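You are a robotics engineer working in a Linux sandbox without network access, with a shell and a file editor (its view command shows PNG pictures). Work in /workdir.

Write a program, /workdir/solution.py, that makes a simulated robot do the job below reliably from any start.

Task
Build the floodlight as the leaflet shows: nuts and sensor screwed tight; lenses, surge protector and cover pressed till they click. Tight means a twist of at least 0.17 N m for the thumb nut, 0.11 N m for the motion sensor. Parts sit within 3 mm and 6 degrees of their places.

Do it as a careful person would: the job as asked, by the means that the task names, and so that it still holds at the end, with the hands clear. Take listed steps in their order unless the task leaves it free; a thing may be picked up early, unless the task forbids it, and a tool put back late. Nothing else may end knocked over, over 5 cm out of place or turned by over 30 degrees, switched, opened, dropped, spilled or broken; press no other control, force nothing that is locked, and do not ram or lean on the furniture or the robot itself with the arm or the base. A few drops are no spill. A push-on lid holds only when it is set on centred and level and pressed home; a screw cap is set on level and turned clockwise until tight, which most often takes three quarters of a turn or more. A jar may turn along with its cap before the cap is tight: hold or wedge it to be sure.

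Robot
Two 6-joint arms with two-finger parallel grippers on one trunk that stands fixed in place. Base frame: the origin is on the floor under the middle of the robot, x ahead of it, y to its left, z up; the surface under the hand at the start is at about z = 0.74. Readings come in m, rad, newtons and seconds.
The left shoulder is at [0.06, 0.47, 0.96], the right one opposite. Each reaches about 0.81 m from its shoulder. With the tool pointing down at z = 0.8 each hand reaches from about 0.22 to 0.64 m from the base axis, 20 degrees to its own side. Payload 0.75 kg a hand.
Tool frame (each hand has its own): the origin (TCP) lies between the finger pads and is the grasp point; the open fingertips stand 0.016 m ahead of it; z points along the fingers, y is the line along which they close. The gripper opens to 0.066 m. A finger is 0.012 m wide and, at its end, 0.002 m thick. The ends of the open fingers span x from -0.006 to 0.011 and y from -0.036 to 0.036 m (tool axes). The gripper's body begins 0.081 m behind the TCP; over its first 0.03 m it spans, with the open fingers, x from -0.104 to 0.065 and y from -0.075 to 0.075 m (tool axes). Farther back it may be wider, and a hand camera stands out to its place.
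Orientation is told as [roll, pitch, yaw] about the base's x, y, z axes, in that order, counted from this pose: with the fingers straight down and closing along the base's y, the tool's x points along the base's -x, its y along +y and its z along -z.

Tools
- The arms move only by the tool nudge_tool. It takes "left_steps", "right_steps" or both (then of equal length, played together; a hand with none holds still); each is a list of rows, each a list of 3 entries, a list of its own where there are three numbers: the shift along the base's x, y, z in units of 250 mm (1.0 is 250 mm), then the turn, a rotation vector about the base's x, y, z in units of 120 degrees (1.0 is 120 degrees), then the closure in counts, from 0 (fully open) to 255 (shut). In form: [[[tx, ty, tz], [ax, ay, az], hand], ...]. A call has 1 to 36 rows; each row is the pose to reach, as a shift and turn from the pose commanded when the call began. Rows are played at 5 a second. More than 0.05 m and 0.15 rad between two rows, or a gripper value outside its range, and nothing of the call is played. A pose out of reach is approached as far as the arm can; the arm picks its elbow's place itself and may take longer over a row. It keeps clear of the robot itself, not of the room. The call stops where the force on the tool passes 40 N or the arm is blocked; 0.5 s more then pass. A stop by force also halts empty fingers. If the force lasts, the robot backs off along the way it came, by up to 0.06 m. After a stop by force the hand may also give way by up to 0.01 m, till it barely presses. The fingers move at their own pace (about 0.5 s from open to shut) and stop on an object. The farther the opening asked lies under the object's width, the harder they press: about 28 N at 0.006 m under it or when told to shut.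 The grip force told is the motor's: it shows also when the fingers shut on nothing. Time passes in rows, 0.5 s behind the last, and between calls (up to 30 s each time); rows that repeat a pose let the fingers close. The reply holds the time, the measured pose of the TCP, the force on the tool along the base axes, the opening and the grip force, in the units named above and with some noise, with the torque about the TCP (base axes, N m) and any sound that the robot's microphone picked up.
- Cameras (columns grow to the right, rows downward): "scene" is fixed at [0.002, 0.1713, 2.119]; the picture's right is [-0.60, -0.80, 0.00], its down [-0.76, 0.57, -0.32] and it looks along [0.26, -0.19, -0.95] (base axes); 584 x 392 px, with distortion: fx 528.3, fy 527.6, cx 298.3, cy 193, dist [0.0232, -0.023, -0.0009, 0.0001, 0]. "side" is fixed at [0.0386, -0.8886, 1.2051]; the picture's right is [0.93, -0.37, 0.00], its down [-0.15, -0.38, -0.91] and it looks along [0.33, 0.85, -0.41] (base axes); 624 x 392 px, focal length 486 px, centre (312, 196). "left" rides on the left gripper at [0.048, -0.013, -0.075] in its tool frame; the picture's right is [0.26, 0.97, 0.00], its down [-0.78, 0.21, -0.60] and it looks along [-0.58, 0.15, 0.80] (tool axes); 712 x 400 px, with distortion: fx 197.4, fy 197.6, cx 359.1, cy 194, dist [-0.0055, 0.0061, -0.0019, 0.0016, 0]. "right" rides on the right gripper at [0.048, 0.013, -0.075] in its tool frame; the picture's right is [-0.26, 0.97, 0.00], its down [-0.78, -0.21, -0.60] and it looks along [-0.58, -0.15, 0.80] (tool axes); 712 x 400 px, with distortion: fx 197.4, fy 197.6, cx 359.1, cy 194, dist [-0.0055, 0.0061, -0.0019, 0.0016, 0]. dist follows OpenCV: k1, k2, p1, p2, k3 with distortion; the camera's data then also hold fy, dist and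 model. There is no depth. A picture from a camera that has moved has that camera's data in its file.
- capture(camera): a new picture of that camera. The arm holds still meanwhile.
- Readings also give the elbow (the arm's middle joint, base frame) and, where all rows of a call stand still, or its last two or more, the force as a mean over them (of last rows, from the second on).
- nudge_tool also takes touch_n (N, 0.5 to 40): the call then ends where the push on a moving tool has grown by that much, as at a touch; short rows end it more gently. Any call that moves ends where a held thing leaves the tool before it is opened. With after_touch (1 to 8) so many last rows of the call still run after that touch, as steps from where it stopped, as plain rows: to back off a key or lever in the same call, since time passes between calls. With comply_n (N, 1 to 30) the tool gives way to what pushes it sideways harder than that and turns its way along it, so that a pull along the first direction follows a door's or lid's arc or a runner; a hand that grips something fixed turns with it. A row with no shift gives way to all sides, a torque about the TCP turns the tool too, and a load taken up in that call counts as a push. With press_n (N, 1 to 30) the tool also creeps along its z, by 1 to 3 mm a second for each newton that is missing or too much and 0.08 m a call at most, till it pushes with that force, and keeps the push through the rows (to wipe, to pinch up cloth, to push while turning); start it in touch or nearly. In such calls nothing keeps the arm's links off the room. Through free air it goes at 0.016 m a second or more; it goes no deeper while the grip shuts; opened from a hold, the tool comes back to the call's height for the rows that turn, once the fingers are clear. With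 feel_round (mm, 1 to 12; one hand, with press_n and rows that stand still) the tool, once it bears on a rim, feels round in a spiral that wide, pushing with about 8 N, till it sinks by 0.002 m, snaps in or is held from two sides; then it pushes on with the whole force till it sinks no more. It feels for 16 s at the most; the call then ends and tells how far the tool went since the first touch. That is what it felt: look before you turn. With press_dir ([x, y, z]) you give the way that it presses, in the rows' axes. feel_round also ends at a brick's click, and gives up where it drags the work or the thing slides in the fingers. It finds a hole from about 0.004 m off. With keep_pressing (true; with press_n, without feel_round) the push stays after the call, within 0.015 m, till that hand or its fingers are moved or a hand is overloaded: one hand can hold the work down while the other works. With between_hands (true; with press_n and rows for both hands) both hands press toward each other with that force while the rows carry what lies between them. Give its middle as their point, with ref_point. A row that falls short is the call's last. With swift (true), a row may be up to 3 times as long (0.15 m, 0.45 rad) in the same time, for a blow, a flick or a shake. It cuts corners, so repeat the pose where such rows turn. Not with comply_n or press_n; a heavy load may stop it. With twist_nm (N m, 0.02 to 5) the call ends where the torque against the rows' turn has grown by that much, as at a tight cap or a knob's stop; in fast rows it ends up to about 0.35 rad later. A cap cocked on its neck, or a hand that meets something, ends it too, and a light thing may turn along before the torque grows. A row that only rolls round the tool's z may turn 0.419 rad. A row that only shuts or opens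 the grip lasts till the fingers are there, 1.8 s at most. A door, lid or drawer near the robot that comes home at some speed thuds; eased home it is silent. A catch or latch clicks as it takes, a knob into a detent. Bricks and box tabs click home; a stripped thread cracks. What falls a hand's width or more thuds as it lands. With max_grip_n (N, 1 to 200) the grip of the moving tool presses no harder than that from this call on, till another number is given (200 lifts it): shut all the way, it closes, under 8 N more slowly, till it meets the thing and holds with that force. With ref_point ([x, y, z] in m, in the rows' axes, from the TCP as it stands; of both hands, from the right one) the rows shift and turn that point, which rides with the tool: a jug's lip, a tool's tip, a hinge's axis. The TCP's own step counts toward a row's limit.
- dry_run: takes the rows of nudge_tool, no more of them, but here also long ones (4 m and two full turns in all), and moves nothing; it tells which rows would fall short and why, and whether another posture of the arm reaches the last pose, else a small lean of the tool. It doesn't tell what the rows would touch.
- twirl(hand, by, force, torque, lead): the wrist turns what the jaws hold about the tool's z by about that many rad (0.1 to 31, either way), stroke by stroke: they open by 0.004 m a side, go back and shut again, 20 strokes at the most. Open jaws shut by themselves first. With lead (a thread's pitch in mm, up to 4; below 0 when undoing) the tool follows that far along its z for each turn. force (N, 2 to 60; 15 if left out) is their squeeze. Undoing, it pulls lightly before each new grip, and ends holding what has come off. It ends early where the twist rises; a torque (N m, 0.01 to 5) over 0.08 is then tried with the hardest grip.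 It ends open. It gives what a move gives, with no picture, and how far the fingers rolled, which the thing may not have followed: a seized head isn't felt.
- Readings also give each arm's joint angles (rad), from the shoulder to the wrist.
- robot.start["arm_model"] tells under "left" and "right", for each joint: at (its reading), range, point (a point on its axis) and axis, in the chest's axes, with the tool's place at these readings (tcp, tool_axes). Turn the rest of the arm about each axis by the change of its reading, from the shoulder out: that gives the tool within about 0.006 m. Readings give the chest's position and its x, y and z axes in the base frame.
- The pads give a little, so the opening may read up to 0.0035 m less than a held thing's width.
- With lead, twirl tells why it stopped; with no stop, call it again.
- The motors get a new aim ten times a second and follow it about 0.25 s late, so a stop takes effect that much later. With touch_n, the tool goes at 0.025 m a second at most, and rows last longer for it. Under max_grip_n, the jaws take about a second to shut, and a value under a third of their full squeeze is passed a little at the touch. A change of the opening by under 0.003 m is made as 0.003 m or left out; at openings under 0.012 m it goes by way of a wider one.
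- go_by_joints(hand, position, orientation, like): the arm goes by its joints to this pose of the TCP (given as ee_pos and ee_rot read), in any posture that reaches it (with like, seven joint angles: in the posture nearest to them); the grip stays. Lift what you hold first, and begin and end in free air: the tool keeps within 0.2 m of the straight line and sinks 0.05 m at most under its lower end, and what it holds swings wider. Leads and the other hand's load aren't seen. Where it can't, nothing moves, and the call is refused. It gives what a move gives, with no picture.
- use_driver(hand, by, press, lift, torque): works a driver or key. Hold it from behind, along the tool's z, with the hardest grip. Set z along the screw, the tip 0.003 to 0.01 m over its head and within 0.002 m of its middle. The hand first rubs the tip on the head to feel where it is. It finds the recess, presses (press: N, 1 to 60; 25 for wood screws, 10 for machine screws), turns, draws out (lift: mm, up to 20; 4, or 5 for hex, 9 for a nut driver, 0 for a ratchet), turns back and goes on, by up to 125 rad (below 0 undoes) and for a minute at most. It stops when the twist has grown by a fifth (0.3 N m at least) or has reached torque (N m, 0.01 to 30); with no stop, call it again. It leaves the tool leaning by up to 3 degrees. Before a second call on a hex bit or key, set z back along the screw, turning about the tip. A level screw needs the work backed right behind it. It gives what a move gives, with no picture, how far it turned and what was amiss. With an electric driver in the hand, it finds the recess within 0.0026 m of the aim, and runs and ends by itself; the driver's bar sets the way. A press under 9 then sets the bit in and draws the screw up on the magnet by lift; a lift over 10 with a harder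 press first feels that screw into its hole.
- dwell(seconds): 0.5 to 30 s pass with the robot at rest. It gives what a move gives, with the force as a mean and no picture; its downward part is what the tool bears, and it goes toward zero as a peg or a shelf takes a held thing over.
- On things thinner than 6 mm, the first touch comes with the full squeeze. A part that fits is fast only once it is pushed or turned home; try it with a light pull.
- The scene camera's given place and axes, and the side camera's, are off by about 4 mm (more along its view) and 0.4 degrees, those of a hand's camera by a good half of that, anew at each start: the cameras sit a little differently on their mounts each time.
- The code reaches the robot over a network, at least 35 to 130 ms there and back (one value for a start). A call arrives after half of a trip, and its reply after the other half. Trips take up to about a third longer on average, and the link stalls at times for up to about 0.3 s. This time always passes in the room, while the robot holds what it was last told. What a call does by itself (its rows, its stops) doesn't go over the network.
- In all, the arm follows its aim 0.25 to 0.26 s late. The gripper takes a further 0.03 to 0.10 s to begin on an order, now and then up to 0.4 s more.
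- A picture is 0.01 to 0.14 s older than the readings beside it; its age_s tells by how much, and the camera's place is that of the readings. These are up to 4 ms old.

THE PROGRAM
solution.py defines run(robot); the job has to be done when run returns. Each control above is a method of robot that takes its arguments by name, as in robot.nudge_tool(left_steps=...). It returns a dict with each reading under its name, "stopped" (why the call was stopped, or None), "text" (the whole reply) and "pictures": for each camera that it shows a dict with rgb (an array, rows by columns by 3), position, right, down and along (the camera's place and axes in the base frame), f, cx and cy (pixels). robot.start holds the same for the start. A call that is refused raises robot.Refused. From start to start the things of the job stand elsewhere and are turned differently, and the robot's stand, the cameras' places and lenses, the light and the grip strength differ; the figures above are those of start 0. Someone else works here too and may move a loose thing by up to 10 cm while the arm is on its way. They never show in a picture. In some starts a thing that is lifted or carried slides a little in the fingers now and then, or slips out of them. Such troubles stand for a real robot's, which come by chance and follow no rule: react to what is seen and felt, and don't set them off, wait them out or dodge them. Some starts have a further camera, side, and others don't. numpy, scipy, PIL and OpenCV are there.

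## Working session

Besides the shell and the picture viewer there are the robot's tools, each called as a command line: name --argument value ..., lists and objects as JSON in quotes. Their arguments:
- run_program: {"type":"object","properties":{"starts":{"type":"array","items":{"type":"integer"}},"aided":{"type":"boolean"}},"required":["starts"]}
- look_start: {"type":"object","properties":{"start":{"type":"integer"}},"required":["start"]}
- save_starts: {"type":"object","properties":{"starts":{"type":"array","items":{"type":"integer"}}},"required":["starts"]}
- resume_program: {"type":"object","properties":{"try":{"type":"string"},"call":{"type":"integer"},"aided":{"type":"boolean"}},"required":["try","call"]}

Start 0 reads:
clock: 0.0
left_ee_pos: [0.3498, 0.039, 0.9569]
left_ee_rot: [0.014, 0.009, -0.006]
left_contact_force: [0.4, -0.3, 0.1]
left_torque: [0.04, 0.02, -0.01]
left_gripper_width: 0.0661
left_grip_force: 0.0
left_joint angles: [0.979, 0.621, 0.0, 0.993, 0.0, 1.545, 0.974]
left_elbow: [0.1841, 0.2852, 1.1692]
right_ee_pos: [0.3386, -0.2445, 1.0761]
right_ee_rot: [-0.009, 0.01, 0.002]
right_contact_force: [0.1, -0.2, 0.0]
right_torque: [0.01, 0.06, 0.02]
right_gripper_width: 0.0661
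right_grip_force: 0.0
right_joint angles: [0.681, 0.007, 0.0, 1.51, 0.0, 1.639, 0.677]
right_elbow: [0.1079, -0.4312, 1.26]
chest position: [-0.0, 0.0, 0.9599]
chest axes: [[1.0, -0.0002, 0.0], [0.0002, 1.0, 0.0], [0.0, 0.0, 1.0]]
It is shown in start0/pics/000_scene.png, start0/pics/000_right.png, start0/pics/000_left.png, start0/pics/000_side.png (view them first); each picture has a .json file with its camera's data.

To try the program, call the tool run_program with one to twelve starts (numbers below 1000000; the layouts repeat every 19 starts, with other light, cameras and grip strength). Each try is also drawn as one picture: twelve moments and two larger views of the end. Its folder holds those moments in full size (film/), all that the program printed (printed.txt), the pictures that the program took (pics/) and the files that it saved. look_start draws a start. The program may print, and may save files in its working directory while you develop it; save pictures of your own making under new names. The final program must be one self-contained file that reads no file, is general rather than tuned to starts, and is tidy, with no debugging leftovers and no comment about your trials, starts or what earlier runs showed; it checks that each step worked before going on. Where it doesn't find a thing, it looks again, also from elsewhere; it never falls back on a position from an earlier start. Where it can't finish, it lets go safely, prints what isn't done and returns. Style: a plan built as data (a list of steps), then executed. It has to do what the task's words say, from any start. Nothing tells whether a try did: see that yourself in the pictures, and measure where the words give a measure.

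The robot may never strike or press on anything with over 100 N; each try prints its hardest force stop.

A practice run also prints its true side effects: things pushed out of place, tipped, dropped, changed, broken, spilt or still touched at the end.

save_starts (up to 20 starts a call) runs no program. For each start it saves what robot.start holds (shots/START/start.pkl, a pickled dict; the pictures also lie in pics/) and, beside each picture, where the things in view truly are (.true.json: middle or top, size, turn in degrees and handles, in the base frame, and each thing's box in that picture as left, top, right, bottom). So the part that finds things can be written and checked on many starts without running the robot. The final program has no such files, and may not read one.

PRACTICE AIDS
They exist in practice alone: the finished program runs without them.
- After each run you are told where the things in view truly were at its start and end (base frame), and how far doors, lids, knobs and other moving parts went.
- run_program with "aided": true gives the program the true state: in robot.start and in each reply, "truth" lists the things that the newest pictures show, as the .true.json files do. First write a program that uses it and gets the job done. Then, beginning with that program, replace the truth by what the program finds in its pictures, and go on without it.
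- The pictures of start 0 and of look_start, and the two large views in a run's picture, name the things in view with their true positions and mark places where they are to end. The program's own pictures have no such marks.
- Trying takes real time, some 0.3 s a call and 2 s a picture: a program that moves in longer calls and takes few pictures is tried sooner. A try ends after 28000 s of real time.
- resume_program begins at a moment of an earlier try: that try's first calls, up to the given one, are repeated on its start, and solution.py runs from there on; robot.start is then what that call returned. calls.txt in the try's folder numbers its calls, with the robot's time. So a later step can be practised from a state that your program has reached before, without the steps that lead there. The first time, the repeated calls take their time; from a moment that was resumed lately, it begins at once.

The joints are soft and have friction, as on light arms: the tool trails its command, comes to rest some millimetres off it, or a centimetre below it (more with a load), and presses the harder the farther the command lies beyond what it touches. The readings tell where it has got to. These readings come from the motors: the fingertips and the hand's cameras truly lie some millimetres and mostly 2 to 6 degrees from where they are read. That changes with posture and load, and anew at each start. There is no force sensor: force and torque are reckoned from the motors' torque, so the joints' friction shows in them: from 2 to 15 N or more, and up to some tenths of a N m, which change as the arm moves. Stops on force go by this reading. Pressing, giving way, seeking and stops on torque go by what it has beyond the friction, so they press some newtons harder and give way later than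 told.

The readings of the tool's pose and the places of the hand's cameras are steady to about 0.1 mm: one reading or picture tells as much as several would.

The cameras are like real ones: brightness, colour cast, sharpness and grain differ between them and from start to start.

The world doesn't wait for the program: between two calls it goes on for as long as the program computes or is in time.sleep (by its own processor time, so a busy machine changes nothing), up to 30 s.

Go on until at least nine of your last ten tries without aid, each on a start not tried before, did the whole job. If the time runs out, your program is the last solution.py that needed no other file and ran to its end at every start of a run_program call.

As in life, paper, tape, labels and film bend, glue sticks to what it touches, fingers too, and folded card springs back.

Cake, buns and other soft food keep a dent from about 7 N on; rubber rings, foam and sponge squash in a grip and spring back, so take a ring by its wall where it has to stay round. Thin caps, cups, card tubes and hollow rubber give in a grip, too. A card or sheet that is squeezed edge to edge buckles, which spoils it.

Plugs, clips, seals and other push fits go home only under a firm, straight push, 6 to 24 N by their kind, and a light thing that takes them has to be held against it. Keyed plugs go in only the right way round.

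```bash
cd /workdir; ls -laR . | head -50; cat start0/pics/*.json; nproc; free -g
```

```text
.:
total 16
drwxr-xr-x  4 agent agent 4096 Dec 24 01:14 .
drwxr-xr-x 22 root  root  4096 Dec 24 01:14 ..
drwxr-xr-x  2 agent agent 4096 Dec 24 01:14 pics
drwxr-xr-x  3 agent agent 4096 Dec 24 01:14 start0

./pics:
total 8
drwxr-xr-x 2 agent agent 4096 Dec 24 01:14 .
drwxr-xr-x 4 agent agent 4096 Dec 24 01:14 ..

./start0:
total 12
drwxr-xr-x 3 agent agent 4096 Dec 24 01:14 .
drwxr-xr-x 4 agent agent 4096 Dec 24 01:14 ..
drwxr-xr-x 2 agent agent 4096 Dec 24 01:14 pics

./start0/pics:
total 1600
drwxr-xr-x 2 agent agent   4096 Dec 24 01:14 .
drwxr-xr-x 3 agent agent   4096 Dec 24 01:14 ..
-rw-r--r-- 1 agent agent    275 Jan  1  1970 000_left.json
-rw-r--r-- 1 agent agent 446969 Jan  1  1970 000_left.png
-rw-r--r-- 1 agent agent    279 Jan  1  1970 000_right.json
-rw-r--r-- 1 agent agent 396068 Jan  1  1970 000_right.png
-rw-r--r-- 1 agent agent    274 Jan  1  1970 000_scene.json
-rw-r--r-- 1 agent agent 371581 Jan  1  1970 000_scene.png
-rw-r--r-- 1 agent agent    196 Jan  1  1970 000_side.json
-rw-r--r-- 1 agent agent 389516 Jan  1  1970 000_side.png
{"position": [0.3021, 0.0257, 1.032], "right": [-0.2517, 0.9677, 0.0163], "down": [0.7806, 0.1931, 0.5945], "along": [0.5721, 0.1624, -0.804], "f": 197.4, "cx": 359.1, "cy": 194.0, "fy": 197.6, "dist": [-0.0055, 0.0061, -0.0019, 0.0016, 0], "model": "radial", "age_s": 0.031}{"position": [0.2917, -0.2313, 1.1516], "right": [0.254, 0.9671, -0.0096], "down": [0.7813, -0.1994, 0.5914], "along": [0.5701, -0.1577, -0.8063], "f": 197.4, "cx": 359.1, "cy": 194.0, "fy": 197.6, "dist": [-0.0055, 0.0061, -0.0019, 0.0016, 0], "model": "radial", "age_s": 0.035}{"position": [0.002, 0.1713, 2.119], "right": [-0.5975, -0.8019, 0.0], "down": [-0.7596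, 0.566, -0.3204], "along": [0.2569, -0.1915, -0.9473], "f": 528.3, "cx": 298.3, "cy": 193.0, "fy": 527.6, "dist": [0.0232, -0.023, -0.0009, 0.0001, 0], "model": "radial", "age_s": 0.032}{"position": [0.0386, -0.8886, 1.2051], "right": [0.9309, -0.3653, 0.0], "down": [-0.1479, -0.377, -0.9143], "along": [0.334, 0.8511, -0.405], "f": 486.4, "cx": 312.0, "cy": 196.0, "age_s": 0.051}2
               total        used        free      shared  buff/cache   available
Mem:               3           0           3           0           0           3
Swap:              0           0           0
```

View /workdir/start0/pics/000_scene.png

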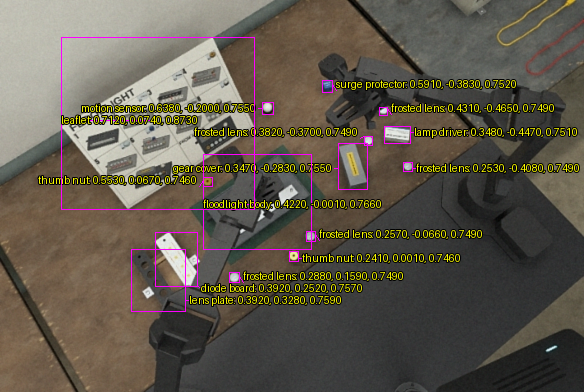

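View /workdir/start0/pics/000_right.png

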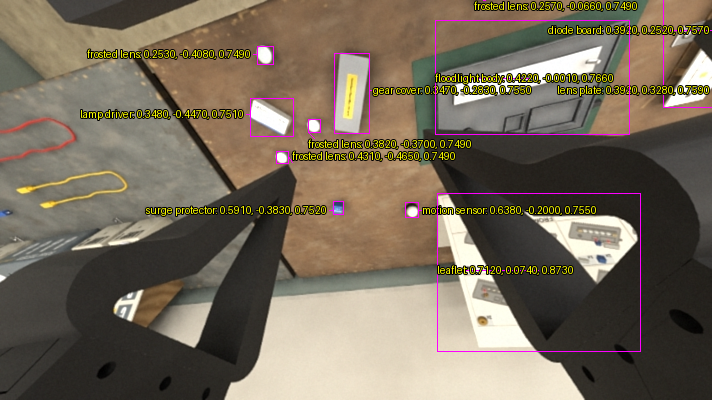

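View /workdir/start0/pics/000_left.png

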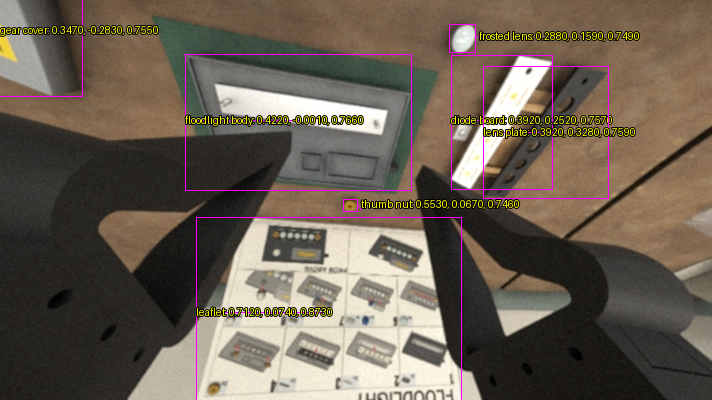

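View /workdir/start0/pics/000_side.png

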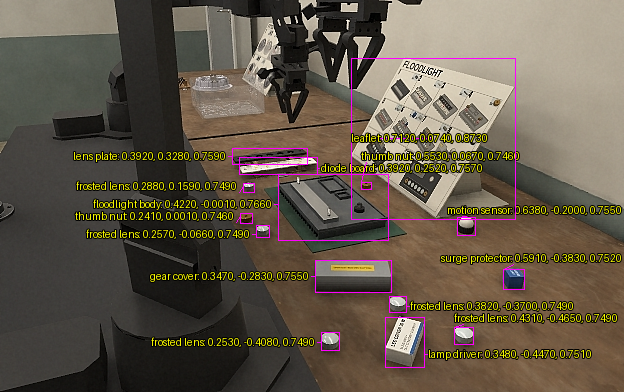

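save_starts --starts '[0,1,2,3,4,5,6,7,8,9,10,11,12,13,14,15,16,17,18]'

```text
shots/0: start.pkl, pics/000_scene.true.json, pics/000_right.true.json, pics/000_left.true.json, pics/000_side.true.json
shots/1: start.pkl, pics/000_scene.true.json, pics/000_right.true.json, pics/000_left.true.json, pics/000_side.true.json
shots/2: start.pkl, pics/000_scene.true.json, pics/000_right.true.json, pics/000_left.true.json, pics/000_side.true.json
shots/3: start.pkl, pics/000_scene.true.json, pics/000_right.true.json, pics/000_left.true.json, pics/000_side.true.json
shots/4: start.pkl, pics/000_scene.true.json, pics/000_right.true.json, pics/000_left.true.json, pics/000_side.true.json
shots/5: start.pkl, pics/000_scene.true.json, pics/000_right.true.json, pics/000_left.true.json, pics/000_side.true.json
shots/6: start.pkl, pics/000_scene.true.json, pics/000_right.true.json, pics/000_left.true.json, pics/000_side.true.json
shots/7: start.pkl, pics/000_scene.true.json, pics/000_right.true.json, pics/000_left.true.json, pics/000_side.true.json
shots/8: start.pkl, pics/000_scene.true.json, pics/000_right.true.json, pics/000_left.true.json, pics/000_side.true.json
shots/9: start.pkl, pics/000_scene.true.json, pics/000_right.true.json, pics/000_left.true.json, pics/000_side.true.json
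shots/10: start.pkl, pics/000_scene.true.json, pics/000_right.true.json, pics/000_left.true.json, pics/000_side.true.json
shots/11: start.pkl, pics/000_scene.true.json, pics/000_right.true.json, pics/000_left.true.json, pics/000_side.true.json
shots/12: start.pkl, pics/000_scene.true.json, pics/000_right.true.json, pics/000_left.true.json, pics/000_side.true.json
shots/13: start.pkl, pics/000_scene.true.json, pics/000_right.true.json, pics/000_left.true.json, pics/000_side.true.json
shots/14: start.pkl, pics/000_scene.true.json, pics/000_right.true.json, pics/000_left.true.json, pics/000_side.true.json
shots/15: start.pkl, pics/000_scene.true.json, pics/000_right.true.json, pics/000_left.true.json, pics/000_side.true.json
shots/16: start.pkl, pics/000_scene.true.json, pics/000_right.true.json, pics/000_left.true.json, pics/000_side.true.json
shots/17: start.pkl, pics/000_scene.true.json, pics/000_right.true.json, pics/000_left.true.json, pics/000_side.true.json
shots/18: start.pkl, pics/000_scene.true.json, pics/000_right.true.json, pics/000_left.true.json, pics/000_side.true.json
```

```bash
cd /workdir; ls shots/0 shots/0/pics; cat shots/0/pics/000_scene.true.json; python3 -c "
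import pickle,pprint
d=pickle.load(open('shots/0/start.pkl','rb'))
for k,v in d.items():
    if k=='pictures':
        for c,p in v.items():
            print(c,{kk:(vv if kk!='rgb' else (vv.shape,vv.dtype)) for kk,vv in p.items()})
    else: print(k); pprint.pprint(v,width=200)
"; python3 -V; pip list 2>/dev/null; which gcc g++ cc
```

```text
shots/0:
pics
start.pkl

shots/0/pics:
000_left.json
000_left.png
000_left.true.json
000_right.json
000_right.png
000_right.true.json
000_scene.json
000_scene.png
000_scene.true.json
000_side.json
000_side.png
000_side.true.json
{"time_s": 0.0, "things": [{"name": "diode board", "centre": [0.392, 0.252, 0.757], "size": [0.2, 0.044, 0.003], "yaw": 0.0, "tilt": 0, "foot_top_z": [0.756, 0.759], "box": [155, 232, 197, 286]}, {"name": "lens plate", "centre": [0.392, 0.328, 0.759], "size": [0.2, 0.04, 0.006], "yaw": 0.0, "tilt": 0, "foot_top_z": [0.756, 0.762], "box": [131, 249, 185, 311]}, {"name": "lamp driver", "centre": [0.348, -0.447, 0.751], "size": [0.07, 0.036, 0.022], "yaw": 45.0, "tilt": 0, "foot_top_z": [0.74, 0.762], "box": [384, 126, 410, 143]}, {"name": "thumb nut", "centre": [0.241, 0.001, 0.746], "size": [0.025, 0.025, 0.013], "yaw": -111.0, "tilt": 0, "foot_top_z": [0.74, 0.753], "box": [289, 251, 298, 261]}, {"name": "thumb nut", "centre": [0.553, 0.067, 0.746], "size": [0.025, 0.025, 0.013], "yaw": -136.0, "tilt": 0, "foot_top_z": [0.74, 0.753], "box": [203, 177, 212, 186]}, {"name": "frosted lens", "centre": [0.288, 0.159, 0.749], "size": [0.024, 0.024, 0.018], "yaw": 27.0, "tilt": 0, "foot_top_z": [0.74, 0.758], "box": [229, 272, 239, 282]}, {"name": "frosted lens", "centre": [0.382, -0.37, 0.749], "size": [0.024, 0.024, 0.018], "yaw": 159.0, "tilt": 0, "foot_top_z": [0.74, 0.758], "box": [364, 136, 372, 145]}, {"name":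 "frosted lens", "centre": [0.253, -0.408, 0.749], "size": [0.024, 0.024, 0.018], "yaw": 67.0, "tilt": 0, "foot_top_z": [0.74, 0.758], "box": [403, 162, 412, 171]}, {"name": "frosted lens", "centre": [0.257, -0.066, 0.749], "size": [0.024, 0.024, 0.018], "yaw": 4.0, "tilt": 0, "foot_top_z": [0.74, 0.758], "box": [306, 231, 315, 241]}, {"name": "frosted lens", "centre": [0.431, -0.465, 0.749], "size": [0.024, 0.024, 0.018], "yaw": -112.0, "tilt": 0, "foot_top_z": [0.74, 0.758], "box": [379, 107, 387, 115]}, {"name": "surge protector", "centre": [0.591, -0.383, 0.752], "size": [0.024, 0.024, 0.024], "yaw": -111.0, "tilt": 0, "foot_top_z": [0.74, 0.764], "box": [322, 80, 332, 92]}, {"name": "gear cover", "centre": [0.347, -0.283, 0.755], "size": [0.121, 0.048, 0.03], "yaw": 158.0, "tilt": 0, "foot_top_z": [0.74, 0.77], "box": [338, 143, 367, 189]}, {"name": "motion sensor", "centre": [0.638, -0.2, 0.755], "size": [0.032, 0.032, 0.029], "yaw": 79.0, "tilt": 0, "foot_top_z": [0.74, 0.769], "box": [262, 102, 273, 114]}, {"name": "floodlight body", "centre": [0.422, -0.001, 0.766], "size": [0.268, 0.15, 0.047], "yaw": -90.0, "tilt": 0, "foot_top_z": [0.743, 0.79], "box": [203, 154, 311, 249]}, {"name": "leaflet", "centre": [0.712, 0.074, 0.873], "size": [0.42, 0.193, 0.265], "yaw": -91.0, "tilt": 0, "foot_top_z": [0.74, 1.005], "box": [61, 37, 254, 209]}]}stopped
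None
text
('clock: 0.0\n'
 'left_ee_pos: [0.3498, 0.039, 0.9569]\n'
 'left_ee_rot: [0.014, 0.009, -0.006]\n'
 'left_contact_force: [0.4, -0.3, 0.1]\n'
 'left_torque: [0.04, 0.02, -0.01]\n'
 'left_gripper_width: 0.0661\n'
 'left_grip_force: 0.0\n'
 'left_joint angles: [0.979, 0.621, 0.0, 0.993, 0.0, 1.545, 0.974]\n'
 'left_elbow: [0.1841, 0.2852, 1.1692]\n'
 'right_ee_pos: [0.3386, -0.2445, 1.0761]\n'
 'right_ee_rot: [-0.009, 0.01, 0.002]\n'
 'right_contact_force: [0.1, -0.2, 0.0]\n'
 'right_torque: [0.01, 0.06, 0.02]\n'
 'right_gripper_width: 0.0661\n'
 'right_grip_force: 0.0\n'
 'right_joint angles: [0.681, 0.007, 0.0, 1.51, 0.0, 1.639, 0.677]\n'
 'right_elbow: [0.1079, -0.4312, 1.26]\n'
 'chest position: [-0.0, 0.0, 0.9599]\n'
 'chest axes: [[1.0, -0.0002, 0.0], [0.0002, 1.0, 0.0], [0.0, 0.0, 1.0]]')
clock
0.0
left_ee_pos
[0.3498, 0.039, 0.9569]
left_ee_rot
[0.014, 0.009, -0.006]
left_contact_force
[0.4, -0.3, 0.1]
left_torque
[0.04, 0.02, -0.01]
left_gripper_width
0.0661
left_grip_force
0.0
left_joint angles
[0.979, 0.621, 0.0, 0.993, 0.0, 1.545, 0.974]
left_elbow
[0.1841, 0.2852, 1.1692]
right_ee_pos
[0.3386, -0.2445, 1.0761]
right_ee_rot
[-0.009, 0.01, 0.002]
right_contact_force
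[0.1, -0.2, 0.0]
right_torque
[0.01, 0.06, 0.02]
right_gripper_width
0.0661
right_grip_force
0.0
right_joint angles
[0.681, 0.007, 0.0, 1.51, 0.0, 1.639, 0.677]
right_elbow
[0.1079, -0.4312, 1.26]
chest position
[-0.0, 0.0, 0.9599]
chest axes
[[1.0, -0.0002, 0.0], [0.0002, 1.0, 0.0], [0.0, 0.0, 1.0]]
scene {'position': array([2.000e-03, 1.713e-01, 2.119e+00]), 'right': array([-0.5975, -0.8019,  0.    ]), 'down': array([-0.7596,  0.566 , -0.3204]), 'along': array([ 0.2569, -0.1915, -0.9473]), 'f': 528.3, 'cx': 298.3, 'cy': 193.0, 'fy': 527.6, 'dist': array([ 0.0232, -0.023 , -0.0009,  0.0001,  0.    ]), 'model': 'radial', 'age_s': 0.032, 'rgb': ((392, 584, 3), dtype('uint8'))}
right {'position': array([ 0.2917, -0.2313,  1.1516]), 'right': array([ 0.254 ,  0.9671, -0.0096]), 'down': array([ 0.7813, -0.1994,  0.5914]), 'along': array([ 0.5701, -0.1577, -0.8063]), 'f': 197.4, 'cx': 359.1, 'cy': 194.0, 'fy': 197.6, 'dist': array([-0.0055,  0.0061, -0.0019,  0.0016,  0.    ]), 'model': 'radial', 'age_s': 0.035, 'rgb': ((400, 712, 3), dtype('uint8'))}
left {'position': array([0.3021, 0.0257, 1.032 ]), 'right': array([-0.2517,  0.9677,  0.0163]), 'down': array([0.7806, 0.1931, 0.5945]), 'along': array([ 0.5721,  0.1624, -0.804 ]), 'f': 197.4, 'cx': 359.1, 'cy': 194.0, 'fy': 197.6, 'dist': array([-0.0055,  0.0061, -0.0019,  0.0016,  0.    ]), 'model': 'radial', 'age_s': 0.031, 'rgb': ((400, 712, 3), dtype('uint8'))}
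side {'position': array([ 0.0386, -0.8886,  1.2051]), 'right': array([ 0.9309, -0.3653,  0.    ]), 'down': array([-0.1479, -0.377 , -0.9143]), 'along': array([ 0.334 ,  0.8511, -0.405 ]), 'f': 486.4, 'cx': 312.0, 'cy': 196.0, 'age_s': 0.051, 'rgb': ((392, 624, 3), dtype('uint8'))}
arm_model
{'left': {'at': [0.97913, 0.62081, 0.0, 0.99292, -0.00017, 1.54497, 0.97389],
          'axis': [[0.0, 0.0, -1.0], [0.83, 0.5577, 0.0], [0.0, 0.0, 0.0], [0.83, 0.5577, 0.0], [-0.5572, 0.8293, 0.043], [0.83, 0.5577, 0.0002], [0.0094, -0.0144, 0.9999]],
          'point': [[0.06, 0.47, -0.0481], [0.06, 0.47, 0.0], [0.06, 0.47, 0.0], [0.1843, 0.2849, 0.2094], [0.2958, 0.1191, 0.2008], [0.3515, 0.0362, 0.1965], [0.3505, 0.0377, 0.0918]],
          'range': [[-3.05433, 3.05433], [-1.81514, 1.22173], [0.0, 0.0], [0.03491, 3.10669], [-3.05433, 3.05433], [-1.8326, 2.19911], [-3.05433, 3.05433]],
          'slides': [False, False, False, False, False, False, False],
          'tcp': [0.3497, 0.039, -0.0032],
          'tool_axes': [[-1.0, 0.0045, 0.0087], [0.0046, 0.9999, 0.0144], [-0.0086, 0.0144, -0.9999]]},
 'right': {'at': [0.67998, 0.00768, 0.0, 1.50901, 0.00087, 1.63904, 0.67754],
           'axis': [[0.0, 0.0, 1.0], [-0.6288, 0.7776, 0.0], [0.0, 0.0, 0.0], [-0.6288, 0.7776, 0.0], [0.7765, 0.6279, 0.0541], [-0.6288, 0.7776, 0.0008], [-0.0115, -0.0082, -0.9999]],
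           'point': [[0.06, -0.47, -0.048], [0.06, -0.47, 0.0], [0.06, -0.47, 0.0], [0.1081, -0.4311, 0.2995], [0.2634, -0.3055, 0.3103], [0.341, -0.2427, 0.3157], [0.3398, -0.2436, 0.211]],
           'range': [[-3.05433, 3.05433], [-1.81514, 1.22173], [0.0, 0.0], [0.03491, 3.10669], [-3.05433, 3.05433], [-1.8326, 2.19911], [-3.05433, 3.05433]],
           'slides': [False, False, False, False, False, False, False],
           'tcp': [0.3388, -0.2444, 0.116],
           'tool_axes': [[-0.9999, -0.0016, 0.0107], [-0.0017, 1.0, -0.0082], [-0.0107, -0.0082, -0.9999]]}}
Python 3.13.15which: no gcc in (/usr/local/sbin:/usr/local/bin:/usr/sbin:/usr/bin:/sbin:/bin)
which: no g++ in (/usr/local/sbin:/usr/local/bin:/usr/sbin:/usr/bin:/sbin:/bin)
which: no cc in (/usr/local/sbin:/usr/local/bin:/usr/sbin:/usr/bin:/sbin:/bin)
```

```bash
cd /workdir; python3 -c "
import numpy, scipy, cv2, PIL; print(numpy.__version__, scipy.__version__, cv2.__version__, PIL.__version__)
import pkgutil; print([m.name for m in pkgutil.iter_modules() if 'site-packages' in str(m.module_finder)])
"; lscpu | head -30
python3 -c "
import json,pickle,glob
for s in range(19):
    d=pickle.load(open(f'shots/{s}/start.pkl','rb'))
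    print('START',s,list(d['pictures']),d['left_ee_pos'],d['right_ee_pos'],d['chest position'],[ (c,p['rgb'].shape,p['f']) for c,p in d['pictures'].items()])
    seen={}
    for f in glob.glob(f'shots/{s}/pics/*.true.json'):
        for t in json.load(open(f))['things']:
            seen.setdefault((t['name'],tuple(t['centre'])),[t,[]])[1].append(f.split('_')[-1][:2])
    for k,(t,c) in sorted(seen.items()):
        print('   ',t['name'],t['centre'],t['size'],t['yaw'],t['tilt'],''.join(c))
" > layouts.txt; head -70 layouts.txt
```

```text
2.3.5 1.16.1 4.12.0 12.3.0
['OpenGL', 'PIL', 'absl', 'etils', 'fsspec', 'glfw', 'importlib_resources', 'mujoco', 'numpy', 'scipy', 'typing_extensions', 'zipp']
START 0 ['scene', 'right', 'left', 'side'] [0.3498, 0.039, 0.9569] [0.3386, -0.2445, 1.0761] [-0.0, 0.0, 0.9599] [('scene', (392, 584, 3), 528.3), ('right', (400, 712, 3), 197.4), ('left', (400, 712, 3), 197.4), ('side', (392, 624, 3), 486.4)]
    diode board [0.392, 0.252, 0.757] [0.2, 0.044, 0.003] 0.0 0 siscrile
    floodlight body [0.422, -0.001, 0.766] [0.268, 0.15, 0.047] -90.0 0 siscrile
    frosted lens [0.253, -0.408, 0.749] [0.024, 0.024, 0.018] 67.0 0 siscrile
    frosted lens [0.257, -0.066, 0.749] [0.024, 0.024, 0.018] 4.0 0 siscrile
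    frosted lens [0.288, 0.159, 0.749] [0.024, 0.024, 0.018] 27.0 0 siscrile
    frosted lens [0.382, -0.37, 0.749] [0.024, 0.024, 0.018] 159.0 0 siscrile
    frosted lens [0.431, -0.465, 0.749] [0.024, 0.024, 0.018] -112.0 0 siscrile
    gear cover [0.347, -0.283, 0.755] [0.121, 0.048, 0.03] 158.0 0 siscrile
    lamp driver [0.348, -0.447, 0.751] [0.07, 0.036, 0.022] 45.0 0 siscrile
    leaflet [0.712, 0.074, 0.873] [0.42, 0.193, 0.265] -91.0 0 siscrile
    lens plate [0.392, 0.328, 0.759] [0.2, 0.04, 0.006] 0.0 0 siscrile
    motion sensor [0.638, -0.2, 0.755] [0.032, 0.032, 0.029] 79.0 0 siscrile
    surge protector [0.591, -0.383, 0.752] [0.024, 0.024, 0.024] -111.0 0 siscrile
    thumb nut [0.241, 0.001, 0.746] [0.025, 0.025, 0.013] -111.0 0 siscrile
    thumb nut [0.553, 0.067, 0.746] [0.025, 0.025, 0.013] -136.0 0 siscrile
START 1 ['scene', 'right', 'left', 'side'] [0.3647, 0.2024, 1.0343] [0.3253, -0.1348, 1.0069] [0.0, 0.0001, 0.96] [('scene', (392, 584, 3), 528.3), ('right', (400, 712, 3), 197.4), ('left', (400, 712, 3), 197.4), ('side', (392, 624, 3), 538.5)]
    diode board [0.392, 0.352, 0.757] [0.2, 0.044, 0.003] 0.0 0 siscrile
    floodlight body [0.422, 0.099, 0.766] [0.268, 0.15, 0.047] -90.0 0 siscrile
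    frosted lens [0.263, 0.047, 0.749] [0.024, 0.024, 0.018] -90.0 0 siscrile
    frosted lens [0.292, -0.111, 0.749] [0.024, 0.024, 0.018] 100.0 0 siscrile
    frosted lens [0.343, -0.116, 0.749] [0.024, 0.024, 0.018] -175.0 0 siscrile
    frosted lens [0.383, -0.274, 0.749] [0.024, 0.024, 0.018] -174.0 0 siscrile
    frosted lens [0.614, -0.136, 0.749] [0.024, 0.024, 0.018] 103.0 0 siscrile
    gear cover [0.476, -0.184, 0.755] [0.121, 0.048, 0.03] -113.0 0 siscrile
    lamp driver [0.456, -0.37, 0.751] [0.07, 0.036, 0.022] 161.0 0 siscrile
    lens plate [0.392, 0.428, 0.759] [0.2, 0.04, 0.006] 0.0 0 siscrile
    motion sensor [0.234, -0.08, 0.755] [0.032, 0.032, 0.029] 114.0 0 siscrile
    surge protector [0.383, -0.381, 0.752] [0.024, 0.024, 0.024] -43.0 0 siscrile
    thumb nut [0.26, 0.1, 0.746] [0.025, 0.025, 0.013] 97.0 0 siscrile
    thumb nut [0.571, 0.079, 0.746] [0.025, 0.025, 0.013] -22.0 0 siscrile
START 2 ['scene', 'right', 'left', 'side'] [0.3615, 0.2095, 1.0238] [0.3351, -0.1095, 1.0179] [0.0001, 0.0, 0.9599] [('scene', (392, 584, 3), 422.9), ('right', (400, 712, 3), 197.4), ('left', (400, 712, 3), 197.4), ('side', (392, 624, 3), 538.5)]
    diode board [0.395, 0.357, 0.757] [0.2, 0.044, 0.003] 0.0 0 siscrile
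    floodlight body [0.422, 0.099, 0.766] [0.268, 0.15, 0.047] -90.0 0 siscrile
    frosted lens [0.239, 0.133, 0.749] [0.024, 0.024, 0.018] -146.0 0 siscrile
    frosted lens [0.266, 0.074, 0.749] [0.024, 0.024, 0.018] -7.0 0 siscrile
    frosted lens [0.274, -0.153, 0.749] [0.024, 0.024, 0.018] -96.0 0 siscrile
    frosted lens [0.407, -0.189, 0.749] [0.024, 0.024, 0.018] -26.0 0 siscrile
    frosted lens [0.524, -0.135, 0.749] [0.024, 0.024, 0.018] 159.0 0 siscrile
    gear cover [0.608, -0.235, 0.755] [0.121, 0.048, 0.03] -95.0 0 siscrile
    lamp driver [0.435, -0.123, 0.751] [0.07, 0.036, 0.022] -19.0 0 siscrile
    leaflet [0.703, 0.143, 0.873] [0.42, 0.193, 0.265] -95.0 0 siscrile
    lens plate [0.392, 0.428, 0.759] [0.2, 0.04, 0.006] 0.0 0 siscrile
    motion sensor [0.35, -0.174, 0.755] [0.032, 0.032, 0.029] -38.0 0 siscrile
    surge protector [0.383, -0.298, 0.752] [0.024, 0.024, 0.024] 173.0 0 siscrile
    thumb nut [0.225, -0.084, 0.746] [0.025, 0.025, 0.013] -168.0 0 siscrile
    thumb nut [0.274, -0.043, 0.746] [0.025, 0.025, 0.013] -2.0 0 siscrile
START 3 ['scene', 'right', 'left', 'side'] [0.2777, 0.0794, 1.0792] [0.3675, -0.1974, 1.0399] [-0.0, -0.0001, 0.9602] [('scene', (392, 584, 3), 528.3), ('right', (400, 712, 3), 197.4), ('left', (400, 712, 3), 197.4), ('side', (392, 624, 3), 538.5)]
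    diode board [0.392, 0.252, 0.757] [0.2, 0.044, 0.003] 0.0 0 siscrile
    floodlight body [0.422, -0.001, 0.766] [0.268, 0.15, 0.047] -90.0 0 siscrile
    frosted lens [0.244, -0.069, 0.749] [0.024, 0.024, 0.018] -103.0 0 siscrile
    frosted lens [0.29, 0.024, 0.749] [0.024, 0.024, 0.018] -33.0 0 siscrile
    frosted lens [0.303, -0.239, 0.749] [0.024, 0.024, 0.018] 100.0 0 siscrile
    frosted lens [0.309, 0.085, 0.749] [0.024, 0.024, 0.018] 141.0 0 siscrile
    frosted lens [0.313, -0.427, 0.749] [0.024, 0.024, 0.018] -40.0 0 siscrile
    gear cover [0.602, -0.333, 0.755] [0.121, 0.048, 0.03] 70.0 0 siscrile
    lamp driver [0.423, -0.269, 0.751] [0.07, 0.036, 0.022] -42.0 0 siscrile
    lens plate [0.392, 0.328, 0.759] [0.2, 0.04, 0.006] 0.0 0 siscrile
    motion sensor [0.619, -0.183, 0.755] [0.032, 0.032, 0.029] 61.0 0 siscrile
    surge protector [0.298, -0.366, 0.752] [0.024, 0.024, 0.024] 135.0 0 siscrile
    thumb nut [0.237, 0.004, 0.746] [0.025, 0.025, 0.013] 136.0 0 siscrile
    thumb nut [0.254, 0.113, 0.746] [0.025, 0.025, 0.013] -46.0 0 siscrile
START 4 ['scene', 'right', 'left', 'side'] [0.3727, 0.2804, 1.016] [0.3482, -0.0545, 1.0216] [-0.0, -0.0001, 0.96] [('scene', (392, 584, 3), 398.9), ('right', (400, 712, 3), 197.4), ('left', (400, 712, 3), 197.4), ('side', (392, 624, 3), 523.8)]
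    diode board [0.392, 0.352, 0.757] [0.2, 0.044, 0.003] 0.0 0 siscrile
    floodlight body [0.422, 0.099, 0.766] [0.268, 0.15, 0.047] -90.0 0 siscrile
    frosted lens [0.226, 0.111, 0.749] [0.024, 0.024, 0.018] -19.0 0 siscrile
    frosted lens [0.272, -0.375, 0.749] [0.024, 0.024, 0.018] 100.0 0 siscrile
    frosted lens [0.277, 0.104, 0.749] [0.024, 0.024, 0.018] 61.0 0 siscrile
    frosted lens [0.285, -0.033, 0.749] [0.024, 0.024, 0.018] 59.0 0 siscrile
    frosted lens [0.565, 0.114, 0.749] [0.024, 0.024, 0.018] 130.0 0 siscrilebash: lscpu: command not found
```

```bash
cd /workdir; mkdir -p v; python3 -c "
import cv2,numpy as np
ims=[cv2.resize(cv2.imread(f'shots/{s}/pics/000_scene.png'),(584,392)) for s in range(19)]
cv2.imwrite('v/a.png',np.vstack([np.hstack(ims[i*3:i*3+3]) for i in range(3)]))
cv2.imwrite('v/b.png',np.vstack([np.hstack(ims[9+i*3:9+i*3+3]) for i in range(3)]))
"
```

```text
(no output)
```

View /workdir/v/a.png

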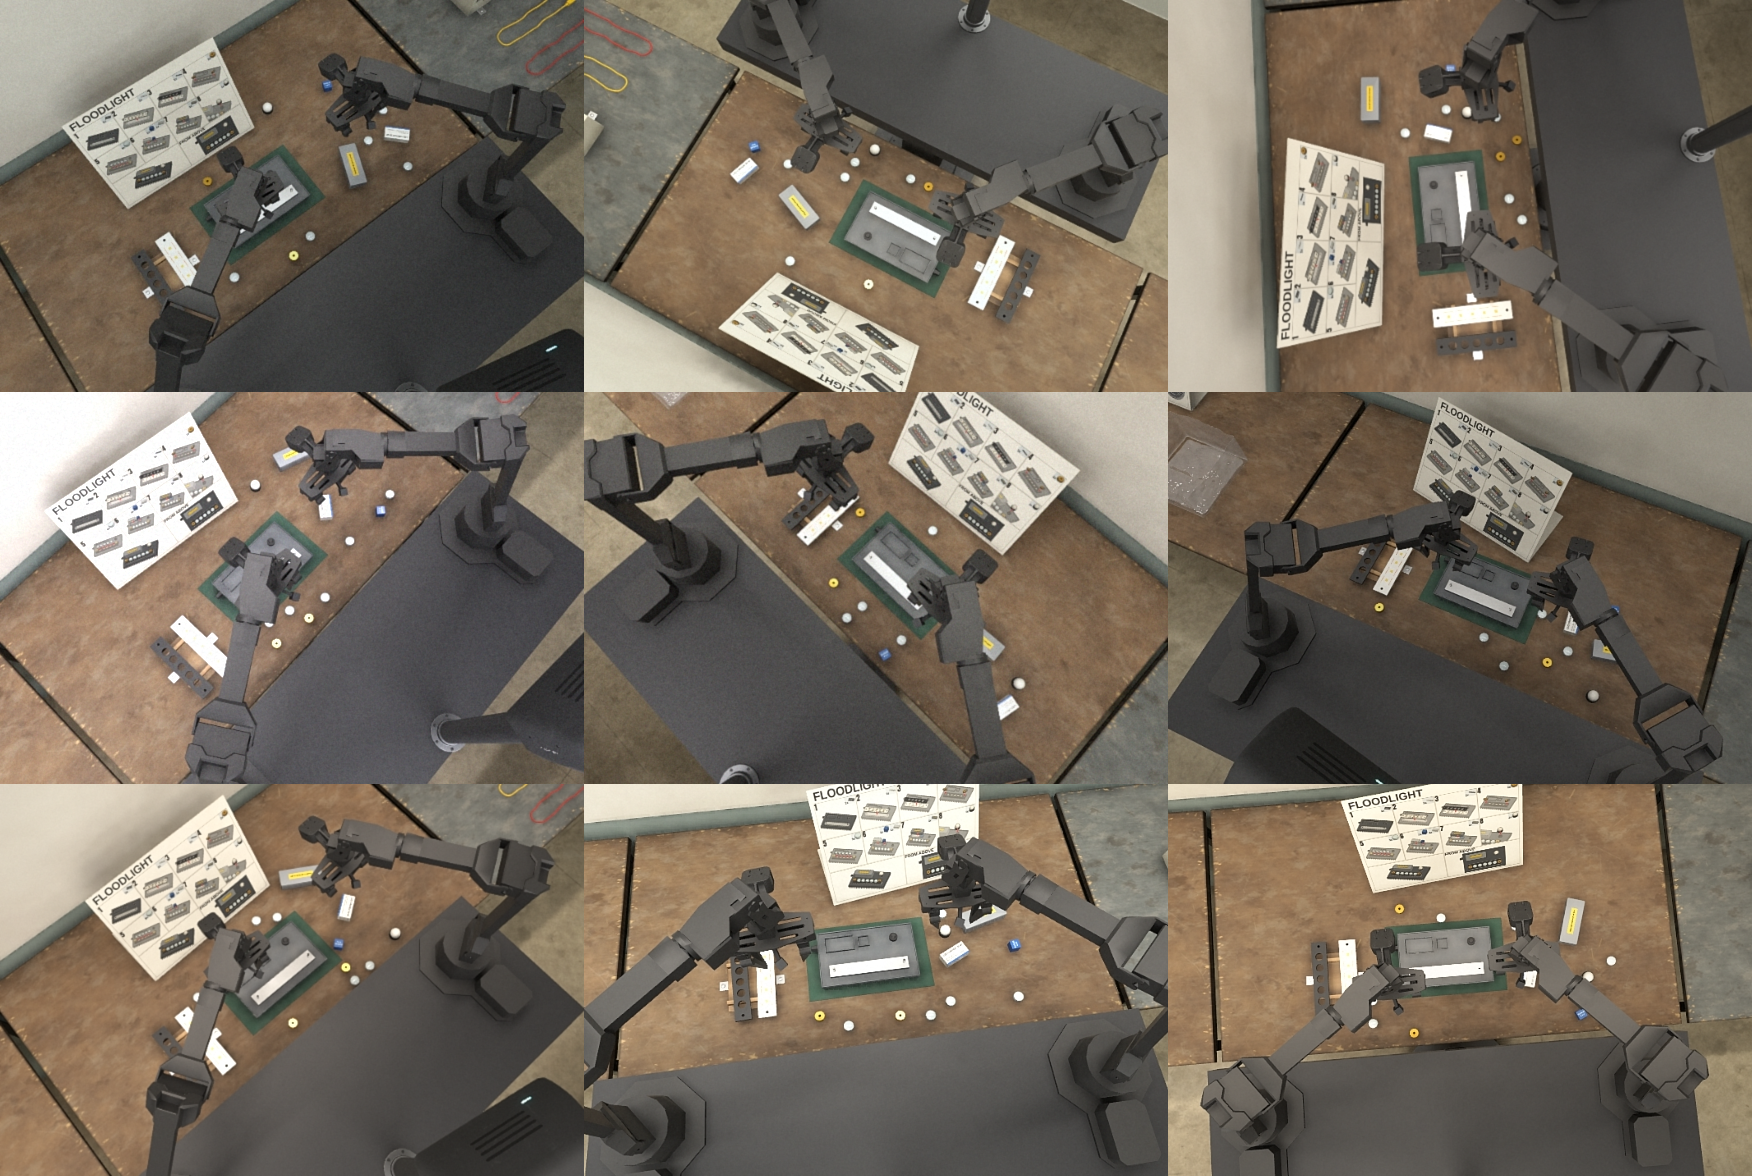

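```bash
cd /workdir; grep -E "START" layouts.txt | cut -c1-330 | sed "s/'//g"; for n in "diode board" "floodlight body" "lens plate" "leaflet" ; do grep "$n" layouts.txt | cut -d']' -f1,3 | sort | uniq -c; done; python3 -c "
import re
import numpy as np,cv2
im=np.full((700,1300,3),255,np.uint8)
col={'frosted':(200,200,0),'thumb':(0,160,255),'gear':(100,100,100),'lamp':(0,200,0),'motion':(0,0,0),'surge':(255,0,0)}
for l in open('layouts.txt'):
    w=l.split()
    if w[0] in col:
        x,y,z=eval(re.search(r'\[.*?\]',l).group())
        cv2.circle(im,(int(650-y*1000),int(800-x*1000)),6,col[w[0]],-1)
for y in np.arange(-.6,.61,.1): cv2.line(im,(int(650-y*1000),0),(int(650-y*1000),700),(220,220,220)); cv2.putText(im,'%.1f'%y,(int(650-y*1000),690),0,.4,(0,0,0))
for x in np.arange(.1,.81,.1): cv2.line(im,(0,int(800-x*1000)),(1300,int(800-x*1000)),(220,220,220)); cv2.putText(im,'%.1f'%x,(0,int(800-x*1000)),0,.4,(0,0,0))
cv2.imwrite('v/a.png',im)
"
```

```text
START 0 [scene, right, left, side] [0.3498, 0.039, 0.9569] [0.3386, -0.2445, 1.0761] [-0.0, 0.0, 0.9599] [(scene, (392, 584, 3), 528.3), (right, (400, 712, 3), 197.4), (left, (400, 712, 3), 197.4), (side, (392, 624, 3), 486.4)]
START 1 [scene, right, left, side] [0.3647, 0.2024, 1.0343] [0.3253, -0.1348, 1.0069] [0.0, 0.0001, 0.96] [(scene, (392, 584, 3), 528.3), (right, (400, 712, 3), 197.4), (left, (400, 712, 3), 197.4), (side, (392, 624, 3), 538.5)]
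START 2 [scene, right, left, side] [0.3615, 0.2095, 1.0238] [0.3351, -0.1095, 1.0179] [0.0001, 0.0, 0.9599] [(scene, (392, 584, 3), 422.9), (right, (400, 712, 3), 197.4), (left, (400, 712, 3), 197.4), (side, (392, 624, 3), 538.5)]
START 3 [scene, right, left, side] [0.2777, 0.0794, 1.0792] [0.3675, -0.1974, 1.0399] [-0.0, -0.0001, 0.9602] [(scene, (392, 584, 3), 528.3), (right, (400, 712, 3), 197.4), (left, (400, 712, 3), 197.4), (side, (392, 624, 3), 538.5)]
START 4 [scene, right, left, side] [0.3727, 0.2804, 1.016] [0.3482, -0.0545, 1.0216] [-0.0, -0.0001, 0.96] [(scene, (392, 584, 3), 398.9), (right, (400, 712, 3), 197.4), (left, (400, 712, 3), 197.4), (side, (392, 624, 3), 523.8)]
START 5 [scene, right, left, side] [0.3321, 0.1188, 1.0349] [0.3118, -0.1655, 1.0636] [0.0, 0.0, 0.9601] [(scene, (392, 584, 3), 528.3), (right, (400, 712, 3), 197.4), (left, (400, 712, 3), 197.4), (side, (392, 624, 3), 538.5)]
START 6 [scene, right, left, side] [0.3515, -0.0103, 0.956] [0.3523, -0.3037, 1.0363] [-0.0001, -0.0, 0.96] [(scene, (392, 584, 3), 528.3), (right, (400, 712, 3), 197.4), (left, (400, 712, 3), 197.4), (side, (392, 624, 3), 538.5)]
START 7 [scene, right, left, side] [0.3169, 0.1569, 1.0438] [0.3743, -0.1834, 0.9959] [0.0001, 0.0, 0.96] [(scene, (392, 584, 3), 420.5), (right, (400, 712, 3), 197.4), (left, (400, 712, 3), 197.4), (side, (392, 624, 3), 538.5)]
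START 8 [scene, right, left, side] [0.3372, 0.1019, 0.9897] [0.3731, -0.186, 0.9848] [-0.0, 0.0, 0.9599] [(scene, (392, 584, 3), 528.3), (right, (400, 712, 3), 197.4), (left, (400, 712, 3), 197.4), (side, (392, 624, 3), 538.5)]
START 9 [scene, right, left, side] [0.3187, 0.2699, 1.0855] [0.3486, -0.0498, 1.0156] [-0.0, 0.0001, 0.96] [(scene, (392, 584, 3), 414.9), (right, (400, 712, 3), 197.4), (left, (400, 712, 3), 197.4), (side, (392, 624, 3), 445.0)]
START 10 [scene, right, left, side] [0.3441, 0.0744, 1.0057] [0.4215, -0.371, 1.0418] [0.0001, 0.0001, 0.96] [(scene, (392, 584, 3), 425.9), (right, (400, 712, 3), 197.4), (left, (400, 712, 3), 197.4), (side, (392, 624, 3), 538.5)]
START 11 [scene, right, left, side] [0.3343, 0.1124, 1.0481] [0.2689, -0.1053, 1.0626] [-0.0001, -0.0001, 0.9601] [(scene, (392, 584, 3), 528.3), (right, (400, 712, 3), 197.4), (left, (400, 712, 3), 197.4), (side, (392, 624, 3), 456.2)]
START 12 [scene, right, left, side] [0.3516, 0.0199, 1.003] [0.3699, -0.2859, 1.0752] [-0.0, -0.0001, 0.9602] [(scene, (392, 584, 3), 426.1), (right, (400, 712, 3), 197.4), (left, (400, 712, 3), 197.4), (side, (392, 624, 3), 531.7)]
START 13 [scene, right, left, side] [0.3797, 0.172, 0.9956] [0.3159, -0.1562, 1.0525] [0.0001, -0.0, 0.96] [(scene, (392, 584, 3), 528.3), (right, (400, 712, 3), 197.4), (left, (400, 712, 3), 197.4), (side, (392, 624, 3), 538.5)]
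START 14 [scene, right, left, side] [0.3555, 0.2187, 0.9894] [0.2714, -0.0979, 1.0635] [-0.0002, 0.0, 0.96] [(scene, (392, 584, 3), 528.3), (right, (400, 712, 3), 197.4), (left, (400, 712, 3), 197.4), (side, (392, 624, 3), 538.5)]
START 15 [scene, right, left, side] [0.4175, 0.3771, 1.003] [0.3511, -0.0274, 0.9565] [-0.0001, 0.0, 0.96] [(scene, (392, 584, 3), 400.0), (right, (400, 712, 3), 197.4), (left, (400, 712, 3), 197.4), (side, (392, 624, 3), 538.5)]
START 16 [scene, right, left, side] [0.3498, 0.0349, 0.957] [0.3757, -0.3652, 1.0385] [-0.0, -0.0001, 0.9599] [(scene, (392, 584, 3), 528.3), (right, (400, 712, 3), 197.4), (left, (400, 712, 3), 197.4), (side, (392, 624, 3), 538.5)]
START 17 [scene, right, left, side] [0.3268, 0.1344, 1.0143] [0.3737, -0.1844, 1.0104] [0.0001, -0.0, 0.9602] [(scene, (392, 584, 3), 372.3), (right, (400, 712, 3), 197.4), (left, (400, 712, 3), 197.4), (side, (392, 624, 3), 503.0)]
START 18 [scene, right, left, side] [0.3312, 0.1223, 1.0286] [0.3336, -0.1145, 1.0413] [-0.0001, -0.0001, 0.96] [(scene, (392, 584, 3), 520.8), (right, (400, 712, 3), 197.4), (left, (400, 712, 3), 197.4), (side, (392, 624, 3), 443.1)]
      1     diode board [0.342, 0.152, 0.757] 0.0 0 siscrile
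      1     diode board [0.342, 0.202, 0.757] 0.0 0 siscrile
      1     diode board [0.392, 0.152, 0.757] 0.0 0 siscrile
      1     diode board [0.392, 0.202, 0.757] 0.0 0 siscrile
      6     diode board [0.392, 0.252, 0.757] 0.0 0 siscrile
      2     diode board [0.392, 0.302, 0.757] 0.0 0 siscrile
      5     diode board [0.392, 0.352, 0.757] 0.0 0 siscrile
      1     diode board [0.395, 0.357, 0.757] 0.0 0 siscrile
      1     diode board [0.395, 0.358, 0.757] 4.0 0 siscrile
      1     floodlight body [0.372, -0.051, 0.766] -90.0 0 siscrile
      1     floodlight body [0.372, -0.101, 0.766] -90.0 0 siscrile
      6     floodlight body [0.422, -0.001, 0.766] -90.0 0 siscrile
      1     floodlight body [0.422, -0.051, 0.766] -90.0 0 siscrile
      1     floodlight body [0.422, -0.101, 0.766] -90.0 0 siscrile
      2     floodlight body [0.422, 0.049, 0.766] -90.0 0 siscrile
      7     floodlight body [0.422, 0.099, 0.766] -90.0 0 siscrile
      1     lens plate [0.34, 0.269, 0.759] 4.0 0 siscrile
      1     lens plate [0.342, 0.228, 0.759] 0.0 0 siscrile
      1     lens plate [0.389, 0.415, 0.759] 0.0 0 siscrile
      1     lens plate [0.39, 0.315, 0.759] 3.0 0 siscrile
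      1     lens plate [0.392, 0.228, 0.759] 0.0 0 siscrile
      1     lens plate [0.392, 0.278, 0.759] 0.0 0 siscrile
      4     lens plate [0.392, 0.328, 0.759] 0.0 0 siscrile
      2     lens plate [0.392, 0.378, 0.759] 0.0 0 siscrile
      6     lens plate [0.392, 0.428, 0.759] 0.0 0 siscrile
      1     lens plate [0.395, 0.32, 0.759] -5.0 0 siscrile
      1     leaflet [0.666, -0.054, 0.873] -88.0 0 siscrile
      1     leaflet [0.689, 0.148, 0.873] -102.0 0 siscrile
      1     leaflet [0.697, -0.072, 0.873] -91.0 0 siscrile
      1     leaflet [0.7, 0.056, 0.873] -88.0 0 siscrile
      1     leaflet [0.7, 0.107, 0.873] -90.0 0 siscrile
      1     leaflet [0.703, -0.132, 0.873] -98.0 0 siscrile
      1     leaflet [0.703, 0.143, 0.873] -95.0 0 siscrile
      1     leaflet [0.711, 0.073, 0.873] -81.0 0 siscrile
      1     leaflet [0.712, 0.074, 0.873] -91.0 0 siscrile
      1     leaflet [0.714, -0.131, 0.873] -81.0 0 siscrile
      1     leaflet [0.726, 0.124, 0.873] -82.0 0 siscrile
      1     leaflet [0.735, 0.144, 0.873] -87.0 0 siscrile
      1     leaflet [0.737, -0.024, 0.873] -84.0 0 siscrile
      1     leaflet [0.741, -0.005, 0.873] -97.0 0 siscrile
      1     leaflet [0.761, -0.064, 0.873] -87.0 0 siscrile
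```

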